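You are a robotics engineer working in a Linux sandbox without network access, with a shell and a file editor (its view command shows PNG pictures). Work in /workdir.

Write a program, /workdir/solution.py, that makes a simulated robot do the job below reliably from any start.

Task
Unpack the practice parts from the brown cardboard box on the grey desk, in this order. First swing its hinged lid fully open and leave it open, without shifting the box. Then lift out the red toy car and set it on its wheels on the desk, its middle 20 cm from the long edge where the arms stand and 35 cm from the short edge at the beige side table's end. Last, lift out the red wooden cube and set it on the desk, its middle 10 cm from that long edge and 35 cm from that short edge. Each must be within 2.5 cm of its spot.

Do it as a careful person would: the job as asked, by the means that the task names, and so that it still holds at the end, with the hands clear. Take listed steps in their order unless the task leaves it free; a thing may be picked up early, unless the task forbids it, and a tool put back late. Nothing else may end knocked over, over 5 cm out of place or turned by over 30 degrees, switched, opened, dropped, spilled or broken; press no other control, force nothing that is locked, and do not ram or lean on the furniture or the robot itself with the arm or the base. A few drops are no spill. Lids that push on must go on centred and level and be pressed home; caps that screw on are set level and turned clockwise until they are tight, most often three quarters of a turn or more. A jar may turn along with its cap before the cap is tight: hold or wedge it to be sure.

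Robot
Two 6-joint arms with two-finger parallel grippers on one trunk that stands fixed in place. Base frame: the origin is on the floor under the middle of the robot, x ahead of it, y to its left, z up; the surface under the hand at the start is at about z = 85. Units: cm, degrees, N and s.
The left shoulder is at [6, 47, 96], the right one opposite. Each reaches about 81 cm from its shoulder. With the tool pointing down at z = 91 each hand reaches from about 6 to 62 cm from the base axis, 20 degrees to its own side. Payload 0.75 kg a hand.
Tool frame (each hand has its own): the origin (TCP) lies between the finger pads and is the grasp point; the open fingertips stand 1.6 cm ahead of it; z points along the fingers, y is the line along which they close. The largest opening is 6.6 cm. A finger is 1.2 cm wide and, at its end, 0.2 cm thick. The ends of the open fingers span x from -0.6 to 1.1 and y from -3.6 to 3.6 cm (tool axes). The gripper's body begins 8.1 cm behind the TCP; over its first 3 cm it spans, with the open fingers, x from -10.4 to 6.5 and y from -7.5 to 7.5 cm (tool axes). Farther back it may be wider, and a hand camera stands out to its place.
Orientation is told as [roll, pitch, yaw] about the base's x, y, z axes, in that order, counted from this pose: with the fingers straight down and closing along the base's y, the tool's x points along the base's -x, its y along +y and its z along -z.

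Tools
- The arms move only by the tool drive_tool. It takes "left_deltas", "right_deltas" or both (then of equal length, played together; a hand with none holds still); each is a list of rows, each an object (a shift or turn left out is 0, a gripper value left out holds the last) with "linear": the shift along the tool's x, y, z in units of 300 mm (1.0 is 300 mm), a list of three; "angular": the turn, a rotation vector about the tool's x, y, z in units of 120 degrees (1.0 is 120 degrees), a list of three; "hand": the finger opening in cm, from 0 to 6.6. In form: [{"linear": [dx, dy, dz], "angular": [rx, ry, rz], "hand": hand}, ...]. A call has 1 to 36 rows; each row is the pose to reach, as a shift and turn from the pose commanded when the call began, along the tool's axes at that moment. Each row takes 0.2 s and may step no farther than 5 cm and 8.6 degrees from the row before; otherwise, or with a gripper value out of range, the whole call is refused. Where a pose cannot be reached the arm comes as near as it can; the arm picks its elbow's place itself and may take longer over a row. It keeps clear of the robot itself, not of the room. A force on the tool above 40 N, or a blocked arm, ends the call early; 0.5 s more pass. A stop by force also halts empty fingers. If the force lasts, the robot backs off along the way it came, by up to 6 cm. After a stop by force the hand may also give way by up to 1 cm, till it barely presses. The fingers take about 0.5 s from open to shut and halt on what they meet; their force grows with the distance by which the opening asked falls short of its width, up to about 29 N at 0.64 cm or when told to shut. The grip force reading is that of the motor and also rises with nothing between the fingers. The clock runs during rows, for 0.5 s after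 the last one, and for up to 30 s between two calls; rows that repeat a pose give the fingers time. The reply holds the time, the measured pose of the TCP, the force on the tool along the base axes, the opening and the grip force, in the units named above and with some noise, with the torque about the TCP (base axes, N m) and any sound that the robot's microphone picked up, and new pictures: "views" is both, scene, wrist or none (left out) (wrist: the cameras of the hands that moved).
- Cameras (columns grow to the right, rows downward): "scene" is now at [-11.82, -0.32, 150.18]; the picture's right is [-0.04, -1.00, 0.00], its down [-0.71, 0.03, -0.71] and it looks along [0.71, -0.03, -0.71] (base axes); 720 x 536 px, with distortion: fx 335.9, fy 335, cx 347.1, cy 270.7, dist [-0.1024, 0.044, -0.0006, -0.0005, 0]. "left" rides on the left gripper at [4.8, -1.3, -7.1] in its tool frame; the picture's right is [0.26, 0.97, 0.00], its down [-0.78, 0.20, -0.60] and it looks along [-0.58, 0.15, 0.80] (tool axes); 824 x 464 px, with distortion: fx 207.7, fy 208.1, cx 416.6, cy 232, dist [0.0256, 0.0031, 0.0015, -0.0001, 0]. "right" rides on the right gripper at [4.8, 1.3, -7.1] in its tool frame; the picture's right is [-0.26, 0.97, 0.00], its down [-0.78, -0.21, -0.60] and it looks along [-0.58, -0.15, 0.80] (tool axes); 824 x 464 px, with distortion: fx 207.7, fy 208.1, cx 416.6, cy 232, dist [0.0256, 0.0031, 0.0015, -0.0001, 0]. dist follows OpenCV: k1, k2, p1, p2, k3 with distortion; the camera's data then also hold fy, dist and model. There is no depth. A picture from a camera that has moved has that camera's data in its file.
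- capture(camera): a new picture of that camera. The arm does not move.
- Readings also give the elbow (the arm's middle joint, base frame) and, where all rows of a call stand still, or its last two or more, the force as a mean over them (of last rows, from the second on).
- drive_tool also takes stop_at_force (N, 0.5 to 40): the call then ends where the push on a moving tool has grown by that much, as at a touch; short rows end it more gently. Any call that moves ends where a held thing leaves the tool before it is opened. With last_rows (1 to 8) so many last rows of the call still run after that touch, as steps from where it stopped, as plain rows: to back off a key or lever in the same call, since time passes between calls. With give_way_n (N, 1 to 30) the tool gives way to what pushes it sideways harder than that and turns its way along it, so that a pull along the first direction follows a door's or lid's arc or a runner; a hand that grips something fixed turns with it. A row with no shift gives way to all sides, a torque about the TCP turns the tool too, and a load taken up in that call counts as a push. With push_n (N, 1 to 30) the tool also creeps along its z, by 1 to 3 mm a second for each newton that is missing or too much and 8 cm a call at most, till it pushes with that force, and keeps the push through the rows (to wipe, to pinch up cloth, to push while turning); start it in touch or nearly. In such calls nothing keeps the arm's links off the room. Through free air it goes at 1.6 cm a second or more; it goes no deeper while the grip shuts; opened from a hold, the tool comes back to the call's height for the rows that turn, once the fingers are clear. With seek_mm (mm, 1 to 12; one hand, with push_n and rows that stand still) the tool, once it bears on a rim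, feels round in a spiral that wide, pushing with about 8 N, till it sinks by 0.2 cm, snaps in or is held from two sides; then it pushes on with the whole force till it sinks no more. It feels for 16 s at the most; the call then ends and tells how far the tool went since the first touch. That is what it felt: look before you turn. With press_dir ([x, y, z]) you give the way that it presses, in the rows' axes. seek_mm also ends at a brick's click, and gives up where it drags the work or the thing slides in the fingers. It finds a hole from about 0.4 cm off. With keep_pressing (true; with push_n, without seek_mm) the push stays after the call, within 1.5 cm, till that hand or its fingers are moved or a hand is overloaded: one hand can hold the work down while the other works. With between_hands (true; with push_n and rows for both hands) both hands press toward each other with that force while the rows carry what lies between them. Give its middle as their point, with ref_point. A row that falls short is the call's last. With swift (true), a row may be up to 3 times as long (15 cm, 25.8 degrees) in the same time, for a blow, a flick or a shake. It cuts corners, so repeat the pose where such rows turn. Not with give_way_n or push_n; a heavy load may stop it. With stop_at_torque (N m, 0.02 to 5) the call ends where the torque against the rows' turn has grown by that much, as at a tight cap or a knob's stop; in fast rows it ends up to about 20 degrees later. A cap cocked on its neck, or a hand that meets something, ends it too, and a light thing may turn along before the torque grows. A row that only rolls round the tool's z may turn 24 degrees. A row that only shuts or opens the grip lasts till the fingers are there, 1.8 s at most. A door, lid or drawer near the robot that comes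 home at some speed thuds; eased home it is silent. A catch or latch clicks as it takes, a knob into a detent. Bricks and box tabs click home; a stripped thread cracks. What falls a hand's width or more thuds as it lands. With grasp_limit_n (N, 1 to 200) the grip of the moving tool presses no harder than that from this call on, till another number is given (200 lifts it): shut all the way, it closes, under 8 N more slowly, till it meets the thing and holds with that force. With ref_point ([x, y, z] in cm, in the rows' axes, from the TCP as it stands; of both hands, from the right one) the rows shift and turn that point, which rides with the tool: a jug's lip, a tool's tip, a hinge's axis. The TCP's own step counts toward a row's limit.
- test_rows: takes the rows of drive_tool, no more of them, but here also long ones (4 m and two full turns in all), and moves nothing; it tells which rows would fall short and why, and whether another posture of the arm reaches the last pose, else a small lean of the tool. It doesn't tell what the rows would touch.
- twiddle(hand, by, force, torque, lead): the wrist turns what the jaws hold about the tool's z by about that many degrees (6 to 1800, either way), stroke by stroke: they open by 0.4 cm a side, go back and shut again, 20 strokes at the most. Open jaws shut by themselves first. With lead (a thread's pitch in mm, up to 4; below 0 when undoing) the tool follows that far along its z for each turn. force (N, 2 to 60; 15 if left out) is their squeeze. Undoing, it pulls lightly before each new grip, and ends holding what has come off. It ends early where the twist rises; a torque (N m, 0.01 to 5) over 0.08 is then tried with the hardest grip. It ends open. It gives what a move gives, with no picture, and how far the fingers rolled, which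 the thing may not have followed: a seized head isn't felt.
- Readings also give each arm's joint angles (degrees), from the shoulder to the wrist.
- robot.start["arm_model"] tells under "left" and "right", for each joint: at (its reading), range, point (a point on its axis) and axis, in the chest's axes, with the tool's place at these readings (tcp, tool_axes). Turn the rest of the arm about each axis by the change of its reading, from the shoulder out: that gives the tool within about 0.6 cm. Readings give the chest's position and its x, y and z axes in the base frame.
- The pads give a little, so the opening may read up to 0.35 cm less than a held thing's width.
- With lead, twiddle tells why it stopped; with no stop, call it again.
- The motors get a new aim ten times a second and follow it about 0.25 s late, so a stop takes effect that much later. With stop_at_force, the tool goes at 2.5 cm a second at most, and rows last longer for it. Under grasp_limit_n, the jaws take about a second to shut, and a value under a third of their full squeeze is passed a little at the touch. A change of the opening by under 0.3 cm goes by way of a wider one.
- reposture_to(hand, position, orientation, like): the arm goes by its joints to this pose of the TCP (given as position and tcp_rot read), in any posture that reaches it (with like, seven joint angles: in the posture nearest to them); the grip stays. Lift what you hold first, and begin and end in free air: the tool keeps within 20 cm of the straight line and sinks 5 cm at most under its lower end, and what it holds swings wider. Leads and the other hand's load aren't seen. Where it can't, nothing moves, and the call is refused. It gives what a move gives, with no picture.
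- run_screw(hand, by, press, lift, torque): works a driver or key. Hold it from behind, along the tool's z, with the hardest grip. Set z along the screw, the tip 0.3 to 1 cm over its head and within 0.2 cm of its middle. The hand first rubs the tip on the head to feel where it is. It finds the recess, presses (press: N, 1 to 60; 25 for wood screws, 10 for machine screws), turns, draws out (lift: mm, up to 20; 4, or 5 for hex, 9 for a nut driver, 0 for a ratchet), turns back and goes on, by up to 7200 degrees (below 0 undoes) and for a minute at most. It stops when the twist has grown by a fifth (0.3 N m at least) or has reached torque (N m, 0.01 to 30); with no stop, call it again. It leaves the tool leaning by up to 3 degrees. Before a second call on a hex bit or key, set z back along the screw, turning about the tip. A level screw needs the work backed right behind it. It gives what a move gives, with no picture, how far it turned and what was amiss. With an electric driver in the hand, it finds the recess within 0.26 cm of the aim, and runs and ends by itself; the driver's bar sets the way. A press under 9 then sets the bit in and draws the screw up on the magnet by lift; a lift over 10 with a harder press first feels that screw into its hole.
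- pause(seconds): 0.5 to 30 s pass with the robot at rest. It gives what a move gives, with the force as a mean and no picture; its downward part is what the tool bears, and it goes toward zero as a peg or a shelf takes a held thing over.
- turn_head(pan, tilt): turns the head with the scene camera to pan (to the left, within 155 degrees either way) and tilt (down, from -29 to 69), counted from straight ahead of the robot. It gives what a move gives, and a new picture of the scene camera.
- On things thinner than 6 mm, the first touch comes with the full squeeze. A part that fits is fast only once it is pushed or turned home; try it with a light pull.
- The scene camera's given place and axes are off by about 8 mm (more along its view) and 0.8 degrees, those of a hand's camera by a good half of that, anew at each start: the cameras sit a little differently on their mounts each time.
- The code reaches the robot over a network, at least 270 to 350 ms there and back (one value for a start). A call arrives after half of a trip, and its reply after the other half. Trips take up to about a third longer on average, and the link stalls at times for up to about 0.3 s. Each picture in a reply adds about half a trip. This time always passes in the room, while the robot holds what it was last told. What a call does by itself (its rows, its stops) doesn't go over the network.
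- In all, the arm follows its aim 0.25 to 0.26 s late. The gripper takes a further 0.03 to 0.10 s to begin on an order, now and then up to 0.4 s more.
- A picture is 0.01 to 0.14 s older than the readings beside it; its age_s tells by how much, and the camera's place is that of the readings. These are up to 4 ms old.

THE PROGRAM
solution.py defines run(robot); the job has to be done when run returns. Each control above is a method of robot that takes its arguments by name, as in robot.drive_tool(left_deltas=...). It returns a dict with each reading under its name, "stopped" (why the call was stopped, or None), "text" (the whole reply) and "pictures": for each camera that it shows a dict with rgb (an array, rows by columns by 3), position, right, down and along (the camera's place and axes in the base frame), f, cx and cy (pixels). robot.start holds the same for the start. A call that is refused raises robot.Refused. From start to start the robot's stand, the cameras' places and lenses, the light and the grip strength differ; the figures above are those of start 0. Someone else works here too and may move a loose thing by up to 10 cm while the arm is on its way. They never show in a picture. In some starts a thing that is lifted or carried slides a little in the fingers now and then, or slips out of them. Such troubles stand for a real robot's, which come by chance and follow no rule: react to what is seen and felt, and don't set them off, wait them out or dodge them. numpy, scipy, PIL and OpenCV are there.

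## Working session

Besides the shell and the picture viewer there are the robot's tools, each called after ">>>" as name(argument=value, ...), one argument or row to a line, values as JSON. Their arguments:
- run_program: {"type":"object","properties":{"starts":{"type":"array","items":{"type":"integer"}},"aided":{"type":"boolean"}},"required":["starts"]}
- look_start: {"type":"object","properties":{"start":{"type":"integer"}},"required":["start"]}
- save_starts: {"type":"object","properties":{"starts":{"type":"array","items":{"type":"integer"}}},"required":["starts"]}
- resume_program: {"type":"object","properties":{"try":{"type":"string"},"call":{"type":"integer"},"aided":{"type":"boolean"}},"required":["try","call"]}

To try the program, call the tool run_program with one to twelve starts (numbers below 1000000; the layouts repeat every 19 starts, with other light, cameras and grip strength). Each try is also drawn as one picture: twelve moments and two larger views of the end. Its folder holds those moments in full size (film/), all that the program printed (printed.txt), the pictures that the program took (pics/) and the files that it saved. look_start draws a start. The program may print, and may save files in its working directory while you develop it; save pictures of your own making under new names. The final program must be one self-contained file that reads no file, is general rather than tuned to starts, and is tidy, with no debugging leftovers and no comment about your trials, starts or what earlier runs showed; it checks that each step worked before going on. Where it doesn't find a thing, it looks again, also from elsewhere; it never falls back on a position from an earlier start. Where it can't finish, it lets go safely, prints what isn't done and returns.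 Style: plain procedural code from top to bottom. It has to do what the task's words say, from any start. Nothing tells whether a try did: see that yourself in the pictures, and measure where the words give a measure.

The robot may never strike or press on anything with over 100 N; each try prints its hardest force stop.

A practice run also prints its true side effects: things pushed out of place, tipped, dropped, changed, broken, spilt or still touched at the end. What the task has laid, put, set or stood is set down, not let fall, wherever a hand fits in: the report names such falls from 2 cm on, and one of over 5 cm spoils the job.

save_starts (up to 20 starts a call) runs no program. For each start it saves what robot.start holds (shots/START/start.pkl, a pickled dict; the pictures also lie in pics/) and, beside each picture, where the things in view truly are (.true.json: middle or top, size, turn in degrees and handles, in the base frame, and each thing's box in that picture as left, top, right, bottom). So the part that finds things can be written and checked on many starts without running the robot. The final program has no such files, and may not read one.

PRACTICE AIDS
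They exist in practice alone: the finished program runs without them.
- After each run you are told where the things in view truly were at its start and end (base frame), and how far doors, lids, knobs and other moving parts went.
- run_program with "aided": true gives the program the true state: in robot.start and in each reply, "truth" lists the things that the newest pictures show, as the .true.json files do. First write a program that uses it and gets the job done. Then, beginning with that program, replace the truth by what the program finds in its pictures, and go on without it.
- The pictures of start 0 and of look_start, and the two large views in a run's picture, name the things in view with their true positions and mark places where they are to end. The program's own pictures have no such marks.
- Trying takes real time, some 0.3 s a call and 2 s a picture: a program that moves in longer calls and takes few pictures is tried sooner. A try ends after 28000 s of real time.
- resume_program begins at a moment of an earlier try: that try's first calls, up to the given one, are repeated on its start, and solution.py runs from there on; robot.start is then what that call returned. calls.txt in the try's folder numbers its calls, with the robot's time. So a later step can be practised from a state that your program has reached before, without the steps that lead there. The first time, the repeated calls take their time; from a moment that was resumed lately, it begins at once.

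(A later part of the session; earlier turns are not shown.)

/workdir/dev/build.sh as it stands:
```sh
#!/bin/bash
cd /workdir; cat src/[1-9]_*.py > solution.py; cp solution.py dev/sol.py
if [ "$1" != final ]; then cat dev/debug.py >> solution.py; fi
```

```bash
cd /workdir && cat src/5_lid.py; echo ------------------; cat dev/5_lid_v1.py; diff dev/1_head_v1.py src/1_head.py
```

```text
# ---------------------------------------------------------------- the lid

def tip_for(angle, overlap):
    """The fingertip's place in the box's axes: so far past the flap's edge, later on the lid."""
    share = np.clip((angle - 50) / 45, 0, 1)
    hooked = lid_point(angle, LID_DEPTH, FLAP_DROP) + overlap * HOOK_SLOPE
    return (1 - share) * hooked + share * lid_point(angle, *PUSH_POINT)


def entry_for(angle):
    """How far the fingertip can pass the flap's edge, and its place there, clear of the flap."""
    edge = tip_for(angle, 0)
    overlap = DEEP_HOOK if angle > FLAP_CLEAR - 3 else -BOX_DEPTH / 2 - 0.05 - edge[0]
    return overlap, tip_for(angle, overlap) - UP * min(0.2 + angle / 30, 0.6)


def hook_pose(box, twist, tip, angle=0):
    """The pose to ask for that has the lower fingertip at this place, with the lid at this angle."""
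    tool = turn(UP * box[3]) @ turn([0, np.interp(angle, *HOOK_PITCH), 0]) @ HOOK_LEVEL
    return box_point(box, tip) - tool @ HOOK_TIP, turn(twist).T @ tool


def hook_tip(job, box, twist):
    tcp, tool = tool_pose(job["now"], "left")
    return in_box_axes(box, tcp + turn(twist) @ tool @ HOOK_TIP)


def move_tip(job, box, twist, tool, tip, pace, look=False):
    shift = turn(UP * box[3]) @ (tip - hook_tip(job, box, twist))
    move(job, "left", [(tool_pose(job["now"], "left")[0] + shift, tool)], pace, look=look)


def look_at_box(job, guess, twist, lids, spread, most_shift=3.0):
    """The box and the twist in the left hand's picture, trying each of these lid angles."""
    looks = [hand_look(job, "left", np.r_[guess[:4], lid], twist, spread) for lid in lids]
    _, box, twist, share = max(looks, key=lambda look: look[3])
    if share < 0.55 or np.linalg.norm(box[:2] - guess[:2]) > most_shift:
        raise Setback("the box is not where it was")
    return box, twist


def face_the_flap(job):
    """Bring the left hand before the flap; the box and the twist as it sees them from there."""
    ajar = job["box"][4] > 4
    box, twist = np.r_[job["box"][:2], DESK_Z, job["box"][3], job["box"][4] * ajar], np.zeros(3)
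    for offset, most_shift in (([-5.5, 0, 11.6], 6.0), ([-3.8, 0, 5.6], 3.0)):
        move(job, "left", [hook_pose(box, twist, entry_for(box[4])[1] + offset, box[4])],
             opening=OPEN, look=True)
        box, twist = look_at_box(job, box, twist, box[4:], LEVEL_KNOWN if ajar else LID_KNOWN,
                                 most_shift)
    return box, twist


def hook_the_flap(job, box, twist, deeper):
    """Glide the lower fingertip in under the flap, as far as the wall lets it, watching the gap."""
    tool = hook_pose(box, twist, np.zeros(3), box[4])[1]
    for gap, height in ((2.4, 2.0), (1.2, 0.8), (0.4, 0.2), (0, 0), (0, 0), (0, 0), (0, 0)):
        tip, entry = hook_tip(job, box, twist), entry_for(box[4])[1] + [deeper, 0, 0]
        if tip[0] > entry[0] - 0.15 and tip[2] < entry[2] + 0.25:
            break
        if entry[0] - tip[0] < gap - 0.4:
            continue
        aim = [entry[0] - gap, 0 if gap > 2 else tip[1], entry[2] + height]
        move_tip(job, box, twist, tool, aim, max(0.3, gap / 2), look=True)
        box, twist = look_at_box(job, box, twist, box[4:], LEVEL_KNOWN if box[4] > 2 else LID_KNOWN)
    return box, twist


def raise_the_flap(job, box, twist, top, rise):
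    """Lift the hooked flap in short steps along its arc, so that it does not drag the box."""
    start, tool = hook_tip(job, box, twist), tool_pose(job["now"], "left")[1]
    overlap = start[0] - tip_for(box[4], 0)[0]
    arc = np.array([tip_for(angle, overlap) for angle in np.linspace(box[4], top + 5, 20)])
    for _ in range(16):
        height = hook_tip(job, box, twist)[2]
        last = height + rise > tip_for(top, overlap)[2]
        x = 0.8 * np.interp(height + rise / 2, arc[:, 2], arc[:, 0]) + 0.2 * start[0]
        move_tip(job, box, twist, tool, [x, start[1], height + rise], rise, look=last)
        if last:
            box, twist = look_at_box(job, box, twist, (top, box[4]), LEVEL_KNOWN)
            break
    if box[4] < top - 4:
        raise Setback("the flap slipped off the finger")
    return box, twist


def swing_the_lid(job, box, twist):
    """Push the lid over along its arc, and ease it to its stop."""
    def pushing(angle, offset=(0, 0, 0)):
        return hook_pose(box, twist, tip_for(angle, DEEP_HOOK) + offset, angle)

    for stage in (55, 130):
        if box[4] < stage - 5:
            angles = np.arange(stage, box[4], -8)[::-1]
            move(job, "left", [pushing(angle) for angle in angles], 1.0, look=True)
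            box, twist = look_at_box(job, box, twist, (stage, stage - 15), PLACE_KNOWN)
            if box[4] < stage - 15:
                raise Setback("the lid does not follow the finger")
    aim = LID_OPEN + 2
    for _ in range(3):
        move(job, "left", [pushing(136), pushing(aim - 6)], 0.8)
        move(job, "left", [pushing(aim)], 0.4)
        move(job, "left", [pushing(136, [-0.8, 0, 1.2])], 1.0, look=True)
        box, twist = look_at_box(job, box, twist, (LID_OPEN - 2,), PLACE_KNOWN)
        if box[4] > LID_OPEN - 4:
            return
        aim += min(LID_OPEN - 1 - box[4], 4)
    raise Setback("the lid does not go fully open")


def open_lid(job):
    """Hook the flap and lift it, taking a deeper hold as the gap grows, then swing the lid over."""
    misses = 0
    for _ in range(ATTEMPTS):
        try:
            box, twist = face_the_flap(job)
            deeper = min(0.15 * misses, 0.45) * (box[4] < 2)
            box, twist = hook_the_flap(job, box, twist, deeper)
            misses += 1
            for top, rise in ((12, 0.45), (FLAP_CLEAR, 0.8)):
                if box[4] < top - 3:
                    box, twist = raise_the_flap(job, box, twist, top, rise)
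                    box, twist = hook_the_flap(job, box, twist, 0.0)
            swing_the_lid(job, box, twist)
            job["box"][4] = LID_OPEN
            park(job, "left")
            return
        except Setback as setback:
            print("Lid:", setback)
            park(job, "left")
            track_box(job, head_view(job))
    raise GiveUp("the lid could not be opened")


------------------
# ---------------------------------------------------------------- the lid

def tip_for(angle):
    """Where the hooking fingertip is, in the box's axes, with the lid at this angle."""
    return lid_point(angle, *(np.interp(angle, HOOK_PATH[:, 0], HOOK_PATH[:, k]) for k in (1, 2)))


def hook_pose(box, twist, angle, offset=(0, 0, 0)):
    """The pose to ask for that has the lower fingertip under the lid at this angle."""
    pitch = np.interp(angle, HOOK_PATH[:, 0], HOOK_PATH[:, 3])
    tool = turn(UP * box[3]) @ turn([0, pitch, 0]) @ HOOK_LEVEL
    return box_point(box, tip_for(angle) + offset) - tool @ HOOK_TIP, turn(twist).T @ tool


def hook_tip(job, box, twist):
    tcp, tool = tool_pose(job["now"], "left")
    return in_box_axes(box, tcp + turn(twist) @ tool @ HOOK_TIP)


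def move_tip(job, box, twist, tool, tip, pace, look=False):
    shift = turn(UP * box[3]) @ (tip - hook_tip(job, box, twist))
    move(job, "left", [(tool_pose(job["now"], "left")[0] + shift, tool)], pace, look=look)


def look_at_box(job, guess, twist, lids, spread, most_shift=3.0):
    """The box and the twist in the left hand's picture, trying each of these lid angles."""
    looks = [hand_look(job, "left", np.r_[guess[:4], lid], twist, spread) for lid in lids]
    _, box, twist, share = max(looks, key=lambda look: look[3])
    if share < 0.55 or np.linalg.norm(box[:2] - guess[:2]) > most_shift:
        raise Setback("the box is not where it was")
    return box, twist


def hook_the_flap(job):
    """Glide the lower fingertip in under the flap, up to the front wall, watching the gap."""
    ajar = job["box"][4] > 4
    box, twist = np.r_[job["box"][:2], DESK_Z, job["box"][3], job["box"][4] * ajar], np.zeros(3)
    spread = LEVEL_KNOWN if ajar else LID_KNOWN
    for offset, most_shift in (([-5.5, 0, 11.6], 6.0), ([-3.8, 0, 5.6], 3.0)):
        move(job, "left", [hook_pose(box, twist, max(0, box[4] - 7), offset)], opening=OPEN,
             look=True)
        box, twist = look_at_box(job, box, twist, box[4:], spread, most_shift)
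    angle = max(0, box[4] - 7)
    tool, entry = hook_pose(box, twist, angle)[1], tip_for(angle)
    for gap, height in ((2.4, 2.0), (1.2, 0.8), (0.45, 0.25), (0.05, 0), (0.05, 0), (0.05, 0)):
        tip = hook_tip(job, box, twist)
        if tip[0] > entry[0] - 0.25 and tip[2] < entry[2] + 0.25:
            break
        aim = [entry[0] - gap, 0 if gap > 2 else tip[1], entry[2] + height]
        move_tip(job, box, twist, tool, aim, max(0.3, gap / 2), look=True)
        box, twist = look_at_box(job, box, twist, box[4:], spread)
    return box, twist, angle


def raise_the_flap(job, box, twist, start, deeper):
    """Lift the hooked flap in small steps till the fingertip is well over the wall."""
    offset = np.array([deeper, hook_tip(job, box, twist)[1], 0])
    tool = tool_pose(job["now"], "left")[1]
    angles = [angle for angle in HOOK_PATH[:, 0] if start < angle <= FLAP_CLEAR]
    for angle in angles:
        move_tip(job, box, twist, tool, tip_for(angle) + offset, 0.5, look=angle == FLAP_CLEAR)
    if angles:
        box, twist = look_at_box(job, box, twist, (FLAP_CLEAR, 16, 0), PLACE_KNOWN)
        if box[4] < FLAP_CLEAR - 6:
            raise Setback("the flap slipped off the finger")
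    return box, twist


def swing_the_lid(job, box, twist):
    """Push the lid over along its arc, and ease it to its stop."""
    for stage in (48, 130):
        if box[4] < stage:
            angles = np.arange(stage, box[4] + 3, -8)[::-1]
            move(job, "left", [hook_pose(box, twist, angle) for angle in angles], 1.0, look=True)
            box, twist = look_at_box(job, box, twist, (stage, stage - 15), PLACE_KNOWN)
            if box[4] < stage - (7 if stage < 90 else 15):
                raise Setback("the lid does not follow the finger")
    aim = LID_OPEN + 3
    for _ in range(3):
        move(job, "left", [hook_pose(box, twist, angle) for angle in (136, aim - 6)], 0.8)
        move(job, "left", [hook_pose(box, twist, aim)], 0.4)
        move(job, "left", [hook_pose(box, twist, 136, [-0.8, 0, 1.2])], 1.0, look=True)
        box, twist = look_at_box(job, box, twist, (LID_OPEN - 2,), PLACE_KNOWN)
        if box[4] > LID_OPEN - 4:
            return
        aim += min(LID_OPEN - 1 - box[4], 4)
    raise Setback("the lid does not go fully open")


def open_lid(job):
    lifts = 0
    for _ in range(ATTEMPTS):
        try:
            box, twist, angle = hook_the_flap(job)
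            deeper, lifts = min(0.15 * lifts, 0.45) * (angle == 0), lifts + 1
            box, twist = raise_the_flap(job, box, twist, angle, deeper)
            swing_the_lid(job, box, twist)
            job["box"][4] = LID_OPEN
            park(job, "left")
            return
        except Setback as setback:
            print("Lid:", setback)
            park(job, "left")
            track_box(job, head_view(job))
    raise GiveUp("the lid could not be opened")


42c42
< LEVEL_KNOWN = (2, 2, 0.01, 3, 6)
---
> LEVEL_KNOWN = (2, 2, 0.02, 3, 8)
74,79c74,77
< HOOK_PATH = np.array([  # lid angle; the tip's place out from the hinge and under the lid; pitch
<     [0, 10.4, 4.1, 37], [1, 10.23, 3.9, 37], [3.5, 10.08, 3.87, 37], [8.5, 9.94, 3.86, 37],
<     [14, 9.87, 3.75, 37], [19.5, 9.8, 3.63, 37], [25, 9.69, 3.47, 37], [32, 9.53, 3.42, 37],
<     [45, 9.0, 3.3, 37], [60, 8.5, 2.5, 37], [75, 8.5, 1.5, 37], [90, 8.5, 0.5, 37],
<     [105, 8.5, 0.3, 40], [135, 8.5, 0.3, 50], [143, 8.5, 0.3, 55]])
< FLAP_CLEAR = 32
---
> HOOK_SLOPE = np.array([1.0, 0.0, -0.75])
> HOOK_PITCH = ((90, 105, 135, 143), (37, 40, 50, 55))  # lid angles, and the fingers' pitch at each
> FLAP_CLEAR, DEEP_HOOK = 32.0, 1.5  # from this lid angle on, the tip can pass the flap so far
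> PUSH_POINT = (8.5, 0.3)  # out from the hinge and under the lid
```

```bash
cd /workdir && cat src/6_plan.py src/7_carry.py src/8_run.py; cat dev/debug.py
```

```text
# ---------------------------------------------------------------- planning a pick and a place

def hand_points(opening):
    fingers = [middle + SIGNS * half for middle, _, half in finger_blocks(opening)]
    return np.vstack(fingers + [frame_points(HAND_BODY, 1.2)])


def way_out(tool):
    """The way in to a thing and out again: half as steep as the fingers lean, a cm up a unit."""
    way = UP - tool[:, 2]
    return way / way[2]


def grasps_of(job, name, pose, hands, blocks, rough):
    """The grasps within reach and clear of the blocks, the best first.

    A pose that is only roughly known gets the benefit of the doubt.
    """
    middle, axes = pose
    floor = middle[2] - np.abs(axes[2]) @ HALF[name]
    found = []
    for k in np.flatnonzero((np.abs(axes[2]) < 0.5) & (2 * HALF[name] < OPEN - 1.5)):
        for slack in (1.2, 1.7, 2.5):
            opening = 2 * HALF[name][k] + slack
            shape = hand_points(opening)
            for hand, side, lean in itertools.product(hands, (-1, 1), range(-40, 41, 5)):
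                closing = side * axes[:, k]
                pointing = turn(closing * lean) @ -UP
                tool = np.column_stack([np.cross(closing, pointing), closing, pointing])
                points, out = shape @ tool.T, way_out(tool)
                for gap, gap_cost in TIP_GAPS[name]:
                    tcp = np.r_[(middle - tool @ PAD)[:2], floor + gap - points[:, 2].min()]
                    cost = max(strain(job, hand, tcp + up * out, tool) for up in (0, LIFT))
                    if cost == np.inf:
                        continue
                    room = distance_to(np.vstack([tcp + up * out + points for up in (0, 2, 4)]),
                                       blocks) + 0.6 * rough
                    if room < 0.1:
                        continue
                    cost += 2.5 * max(0, 1.2 - min(room, slack / 2)) + 0.7 * max(0, 1.5 - room)
                    cost += gap_cost + 0.6 * (lean / 40) ** 2
                    swing = turn_vector(tool_pose(job["now"], hand)[1].T @ tool)
                    cost += (0.001 if rough else 0.008) * np.linalg.norm(swing)
                    found.append({"cost": cost, "hand": hand, "opening": opening,
                                  "width": opening - slack, "grasp": (tcp, tool)})
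    return sorted(found, key=lambda grasp: grasp["cost"])


def best_place(job, name, pose, grasp, spot, blocks, limit):
    """The cost and the hand's pose for setting the thing on its spot, or else toward it.

    Short of the spot, the thing is left where the other hand can take it on.
    """
    hand, (tcp, tool) = grasp["hand"], grasp["grasp"]
    height = np.abs(pose[1][2]) @ HALF[name]
    toward_arm = unit((job["shoulder"][hand] - spot) * [1, 1, 0])
    options = []
    for short, yaw in itertools.product((0, 4, 8, 12), range(-180, 180, 15)):
        middle, turned = spot + short * toward_arm + height * UP, turn(UP * yaw)
        if short and short + 4 > np.linalg.norm((pose[0] - spot)[:2]):
            continue
        place = (middle + turned @ (tcp - pose[0]), turned @ tool)
        cost = max(strain(job, hand, place[0] + up * way_out(place[1]), place[1])
                   for up in (0, LIFT))
        cost += (4 + short / 4 if short else 0) + abs(yaw) / 300
        cost += 0.8 * abs((turned @ pose[1])[0, 0]) * (name == "car")
        options.append((cost, len(options), place, middle, turned @ pose[1]))
    shape, best = hand_points(min(grasp["width"] + 3.0, OPEN)), (limit, None)
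    for cost, _, place, middle, axes in sorted(options):
        if cost >= best[0]:
            break
        ends = [(at + LIFT * way_out(turned), turned) for at, turned in ((tcp, tool), place)]
        points = np.vstack([place[0] + shape @ place[1].T, middle + (SIGNS * HALF[name]) @ axes.T])
        room = distance_to(points, blocks)
        if room > 0.8 and cost + max(0, 2.5 - room) < best[0] and 0.8 < distance_to(np.vstack(
                [at + shape @ turned.T for at, turned in path_between(job, hand, *ends, 5)]), blocks):
            best = (cost + max(0, 2.5 - room), place)
    return best


def plan_move(job, name, things, box, spot, hands, rough):
    """The best grasp of a thing together with the hand's pose for setting it down."""
    blocks = box_blocks(box)[1:] + [(*pose, HALF[other]) for other, pose in things.items()
                                    if other != name]
    best, least = None, 100.0
    for grasp in grasps_of(job, name, things[name], hands, blocks, rough):
        if grasp["cost"] >= least:
            break
        cost, place = best_place(job, name, things[name], grasp, spot, blocks,
                                 least - grasp["cost"])
        if place is not None:
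            best, least = dict(grasp, place=place), grasp["cost"] + cost
    if best is None:
        raise Setback(f"no way was found to take hold of the {name}")
    return best


# ---------------------------------------------------------------- picking and placing

def carried_over(pose, old_box, new_box):
    """A pose as it stands to one box, put to the other."""
    return (box_point(new_box, in_box_axes(old_box, pose[0])),
            turn(UP * (new_box[3] - old_box[3])) @ pose[1])


def look_from_hand(job, hand, box, twist):
    """The hand's view with the box and the twist as it shows them, if it shows the box."""
    view, seen, seen_twist, share = hand_look(job, hand, box, twist, LID_KNOWN)
    return (view, seen, seen_twist) if share > 0.5 else (view, box, np.zeros(3))


def survey(job, wanted):
    """The things' poses as the head sees them; the hands look for the wanted one if need be."""
    view = head_view(job)
    track_box(job, view)
    things = find_things(view, job["box"])
    for hand, *offset in LOOKOUTS:
        if wanted in things or job["box"][4] < 90:
            break
        box = np.r_[job["box"][:2], DESK_Z, job["box"][3:]]
        tcp = box_point(box, offset)
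        move(job, hand, [(tcp, tool_with_roll(job, hand, tcp, -UP, 0))], opening=OPEN, look=True)
        view, box, _ = look_from_hand(job, hand, box, np.zeros(3))
        for name, pose in find_things(view, box).items():
            things.setdefault(name, carried_over(pose, box, job["box"]))
        park(job, hand)
    return things


def look_at_thing(job, hand, name, things, box, twist):
    """The thing's pose, the box and the twist, from the hand's new picture."""
    view, box, twist = look_from_hand(job, hand, box, twist)
    (middle, axes), spread = things[name], 1.5
    if is_in_box(box, middle):
        middle, spread = np.r_[middle[:2], box[2] + BOX_FLOOR + np.abs(axes[2]) @ HALF[name]], 0.15
    reds, labels = red_rays(view)
    others = [(*pose, HALF[other] + 0.5) for other, pose in things.items() if other != name]
    own = rays_hit(view["place"], reds, [(middle, axes, HALF[name])])
    own |= ~rays_hit(view["place"], reds, others)
    fit = fit_thing(view, reds[own], labels[own], name, (middle, axes), spread,
                    box_blocks(box)[1:] + view["fingers"] + others, (1.2,) + NARROW)
    if not is_good(fit):
        raise Setback(f"the {name} is not where it was")
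    return fit["pose"], box, twist


def size_up(job, name, seen):
    """Bring a hand over the thing, and plan the move from that hand's own picture."""
    box, twist = np.r_[job["box"][:2], DESK_Z, job["box"][3:]], np.zeros(3)
    things = {other: carried_over(pose, job["box"], box) for other, pose in seen.items()}
    spot = np.r_[job["spots"][name][:2], DESK_Z]
    plan = plan_move(job, name, things, box, spot, HANDS, rough=True)
    hand = job["busy"] = plan["hand"]
    for _ in range(3):
        tcp, tool = plan["grasp"]
        move(job, hand, [(tcp + 10 * way_out(tool), tool)], opening=OPEN, look=True)
        view, box, twist = look_from_hand(job, hand, box, twist)
        things = {other: carried_over(pose, job["box"], box) for other, pose in seen.items()}
        near = {other: pose for other, pose in find_things(view, box).items()
                if np.linalg.norm((pose[0] - things[name][0])[:2]) < (4 if other == name else 15)}
        if name not in near:
            raise Setback(f"the {name} is not where it was")
        things.update(near)
        things[name], box, twist = look_at_thing(job, hand, name, things, box, twist)
        middle, axes = things[name]
        desk = middle[2] - np.abs(axes[2]) @ HALF[name] - BOX_FLOOR * is_in_box(box, middle)
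        spot = np.r_[(job["spots"][name] + middle - seen[name][0])[:2], desk]
        plan = plan_move(job, name, things, box, spot, [hand], rough=False)
        if np.linalg.norm(turn_vector(tool.T @ plan["grasp"][1])) < 25:
            break
    return plan, things, box, twist


def pick_up(job, name, plan, things, box, twist):
    """Go down round the thing, looking again on the way, and grip it."""
    hand, (tcp, tool) = plan["hand"], plan["grasp"]
    asked = turn(twist).T @ tool
    for up, pace in ((6.5, 2.0), (4.5, 1.0), (2.0, 0.8)):
        move(job, hand, [(tcp + up * way_out(tool), asked)], pace, plan["opening"], look=True)
        pose, box, twist = look_at_thing(job, hand, name, things, box, twist)
        shift, turned = pose[0] - things[name][0], pose[1] @ things[name][1].T
        if np.linalg.norm(shift) > 2.0 or np.linalg.norm(turn_vector(turned)) > 15:
            raise Setback(f"the {name} has moved")
        tcp, things[name] = tcp + shift, pose
        if up > 6:
            tool = turned @ tool
            asked = turn(twist).T @ tool
    move(job, hand, [(tcp + 0.7 * way_out(tool), asked)], 0.6)
    move(job, hand, [(tcp, asked)], 0.4)
    if abs(set_fingers(job, hand, 0) - plan["width"] + 0.15) > 0.6:
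        set_fingers(job, hand, plan["opening"])
        raise Setback(f"the fingers did not close squarely on the {name}")
    job["held"] = plan["width"]
    return tool_pose(job["now"], hand)[0] - tcp, twist


def is_holding(job, hand):
    return job["held"] is not None and job["now"][hand + "_gripper_width"] > job["held"] - 1.2


def lower_to_touch(job, hand, most):
    """Sink in short steps till the hand falls behind its aim and bears on something."""
    step, behind, forces = 0.35, 0.0, [job["now"][hand + "_ft_force"][2]]
    for _ in range(int(most / step)):
        before = job["now"][hand + "_position"][2]
        nudge(job, hand, -step * UP)
        behind = max(0.0, behind + step - before + job["now"][hand + "_position"][2] - 0.04)
        forces.append(job["now"][hand + "_ft_force"][2])
        if behind > 0.8 or (behind > 0.3 and forces[-1] > np.median(forces[:3]) + 5):
            nudge(job, hand, behind * UP)
            return True
    return False


def carry_and_set(job, name, plan, off, twist):
    """Lift the gripped thing over the wall, take it to its place and set it down by touch."""
    hand, (goal, tool) = plan["hand"], plan["place"]
    start, gripped = tool_pose(job["now"], hand)
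    goal, tool = goal + off, tool @ plan["grasp"][1].T @ turn(twist).T @ plan["grasp"][1]
    lift = LIFT if np.linalg.norm(goal - start) > 5 else 3.5
    legs = [((start + lift * way_out(gripped), gripped), 1.0)] * 2
    legs += [((goal + lift * way_out(tool), tool), 2.0), ((goal + 3.0 * UP, tool), 1.0),
             ((goal + 1.7 * UP, tool), 0.5)]
    for pose, pace in legs:
        move(job, hand, [pose], pace)
        if not is_holding(job, hand):
            raise Setback(f"the {name} slipped out of the fingers")
    if not lower_to_touch(job, hand, 5.0) or not is_holding(job, hand):
        raise Setback(f"the {name} did not come to rest in the fingers")
    set_fingers(job, hand, min(plan["width"] + 3.0, OPEN))
    job["held"] = None


def back_off(job):
    """Set down whatever the busy hand still holds, and park it."""
    hand = job["busy"]
    for _ in range(3):
        try:
            if is_holding(job, hand):
                opening = job["held"] + 1.2
                try:
                    lower_to_touch(job, hand, 14.0)
                finally:
                    job["held"] = None
                    set_fingers(job, hand, opening)
            job["held"] = None
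            park(job, hand)
            return
        except Setback as setback:
            print("Backing off:", setback)


# ---------------------------------------------------------------- the job

def is_placed(job, name, things):
    """Whether the thing was set down by hand and is now seen on its spot."""
    if name not in things or name not in job["set"]:
        return False
    miss = np.linalg.norm((things[name][0] - job["spots"][name])[:2])
    return miss < (CLOSE_ENOUGH if job["moves"][name] < 3 else TOLERANCE - 0.5)


def unpack(job):
    """Open the lid and bring the things to their spots, till a last look finds all in order."""
    for _ in range(3 * ATTEMPTS):
        try:
            things = survey(job, (job["left to do"] or [None])[0])
            job["left to do"] = ["lid"] * int(job["box"][4] < LID_OPEN - 25) + [
                name for name in SPOTS if not is_placed(job, name, things)]
            if not job["left to do"]:
                return
            name = job["left to do"][0]
            if name == "lid":
                job["busy"] = "left"
                open_lid(job)
                job["left to do"].pop(0)
            elif name in things:
                plan, things, box, twist = size_up(job, name, things)
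                job["set"].discard(name)
                carry_and_set(job, name, plan, *pick_up(job, name, plan, things, box, twist))
                job["set"].add(name)
                job["moves"][name] += 1
        except Setback as setback:
            print("Once more:", setback)
        back_off(job)
    raise GiveUp("too many attempts failed")


def run(robot):
    chest, axes = np.array(robot.start["chest position"]), np.array(robot.start["chest axes"])
    job = {"robot": robot, "now": robot.start, "busy": "left", "held": None, "set": set(),
           "moves": dict.fromkeys(SPOTS, 0), "left to do": ["lid", *SPOTS],
           "shoulder": {hand: chest + robot.start["arm_model"][hand]["point"][1] @ axes
                        for hand in HANDS}}
    try:
        calibrate(job)
        find_box_and_spots(job)
        park(job, "right")
        open_lid(job)
        job["left to do"].pop(0)
        unpack(job)
        print("Done: the lid is open, and the car and the cube are on their spots.")
    except (GiveUp, Setback, robot.Refused) as trouble:
        back_off(job)
        print(f"Not done: {', '.join(job['left to do'])} ({trouble}).")


# ---- development only
import pickle as _pk, time as _tm, traceback as _tb
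np.set_printoptions(precision=2, suppress=True, linewidth=200)
_log = []; _out = []
def _say(*a):
    _out.append(' '.join(str(x) for x in a))
def _tr(r):
    o = []
    for t in r.get('truth') or []:
        n = t['name']
        if n == 'cardboard mailer box': o.append(f"B{t['centre'][:2]}/{t['yaw']}")
        if n == 'mailer box lid': o.append(f"L{t['now']}")
        if n in ('toy car', 'wooden cube'): o.append(f"{n[-4:]}{t['centre']}/{t['yaw']}/{t['tilt']}")
    return ' '.join(o)
def _wrap(name, show):
    f = globals().get(name)
    if f is None: return
    def g(*a, **k):
        r = f(*a, **k)
        try: _say(name, show(r, *a, **k))
        except Exception as e: _say(name, 'ERR', e)
        return r
    globals()[name] = g
def _drv(r, job, hand, rows, **k):
    n = job['now']; _log.append({k2: v for k2, v in n.items() if k2 != 'text'})
    return f"#{len(_log)-1} t{n['t']} {hand[0]} n{len(rows)} {n[hand+'_position']} {n[hand+'_tcp_rot']} F{n[hand+'_ft_force']} w{n[hand+'_gripper_width']} {_tr(n)}"
_wrap('drive', _drv)
_wrap('hand_look', lambda r, job, hand, *a, **k: f"   box{r[1]} tw{r[2]} sh{r[3]:.2f}" + (f" tip{hook_tip(job, r[1], r[2]) + [5.2, 0, 0]}" if hand == 'left' else ''))
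_wrap('find_box_and_spots', lambda r, job: f"{job['box']} {job['spots']}")
_wrap('track_box', lambda r, job, v: f"{job['box']}")
_wrap('find_things', lambda r, v, b, *a: ' '.join(f"{n}{p[0]} inbox{in_box_axes(b, p[0])} yaw{heading(p[1][:, 0]):.0f} up{p[1][2, 2]:.1f}" for n, p in r.items()))
_wrap('plan_move', lambda r, *a, **k: r and {k2: (np.round(v, 2) if not isinstance(v, (str, tuple)) else (v if isinstance(v, str) else (v[0].round(1), v[1][:, 2].round(2), v[1][:, 1].round(2)))) for k2, v in r.items()})
_run = run
def run(robot):
    t0 = _tm.process_time(); jobs = []
    cal = calibrate
    def spy(job):
        jobs.append(job); return cal(job)
    globals()['calibrate'] = spy
    try:
        _run(robot)
    except Exception:
        print(_tb.format_exc()[-700:])
    finally:
        globals()['calibrate'] = cal
        _say('cpu', _tm.process_time() - t0)
        open('out.txt', 'w').write('\n'.join(_out) + '\n')
        _pk.dump({'log': _log, 'job': {k: v for k, v in jobs[0].items() if k not in ('robot', 'now')}}, open('log.pkl', 'wb'))
        _log.clear(); _out.clear()
```

```bash
cd /workdir && cp src/5_lid.py dev/5_lid_v2.py && cp src/1_head.py dev/1_head_v2.py && cp dev/5_lid_v1.py src/5_lid.py && cp dev/1_head_v1.py src/1_head.py && bash dev/build.sh && python3 -c "import solution" && diff dev/sol.py dev/solution_v1.py; cat dev/lg.sh dev/ll.sh
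```

```text
934c934
<     shape, best = hand_points(min(grasp["width"] + 3.0, OPEN)), (limit, None)
---
>     shape, best = hand_points(grasp["opening"]), (limit, None)
1096c1096
<     set_fingers(job, hand, min(plan["width"] + 3.0, OPEN))
---
>     set_fingers(job, hand, plan["opening"])
#!/bin/bash
# compact view of a try's log: lg.sh RUN [width] [t = keep the things' truth]
k='s/ (car|cube)\[[-0-9.,]*\]\/[^ ]*//g'; [ -n "$3" ] && k='s/ L1[45][0-9.]*//'
sed -E 's/^drive //; s/^hand_look *//; s/array//g; s/np.float64//g; s/  */ /g; s/\[ /[/g; s/, /,/g; s/ w6\.6[0-9]*//; s/\] \[[-0-9.,]*\] F/] F/; s/ t[0-9.]+ / /; s/\.0\b//g' /workdir/runs/$1/out.txt | sed -E "$k" | awk '/^box/{printf " %s",$0; next}{printf "\n%s",$0}' | sed -E 's/tw\[[^]]*\] //g; s/ \]/]/g' | cut -c1-${2:-190}; echo
#!/bin/bash
# lid log: ll.sh RUN from to
/workdir/dev/lg.sh $1 400 | sed -E 's/ F\[[^]]*\]//; s/ w6\.5[0-9]//; s/ l n[0-9]+//; s/\/-90//' | sed -n "$2,$3p" | cut -c1-${4:-175}
```

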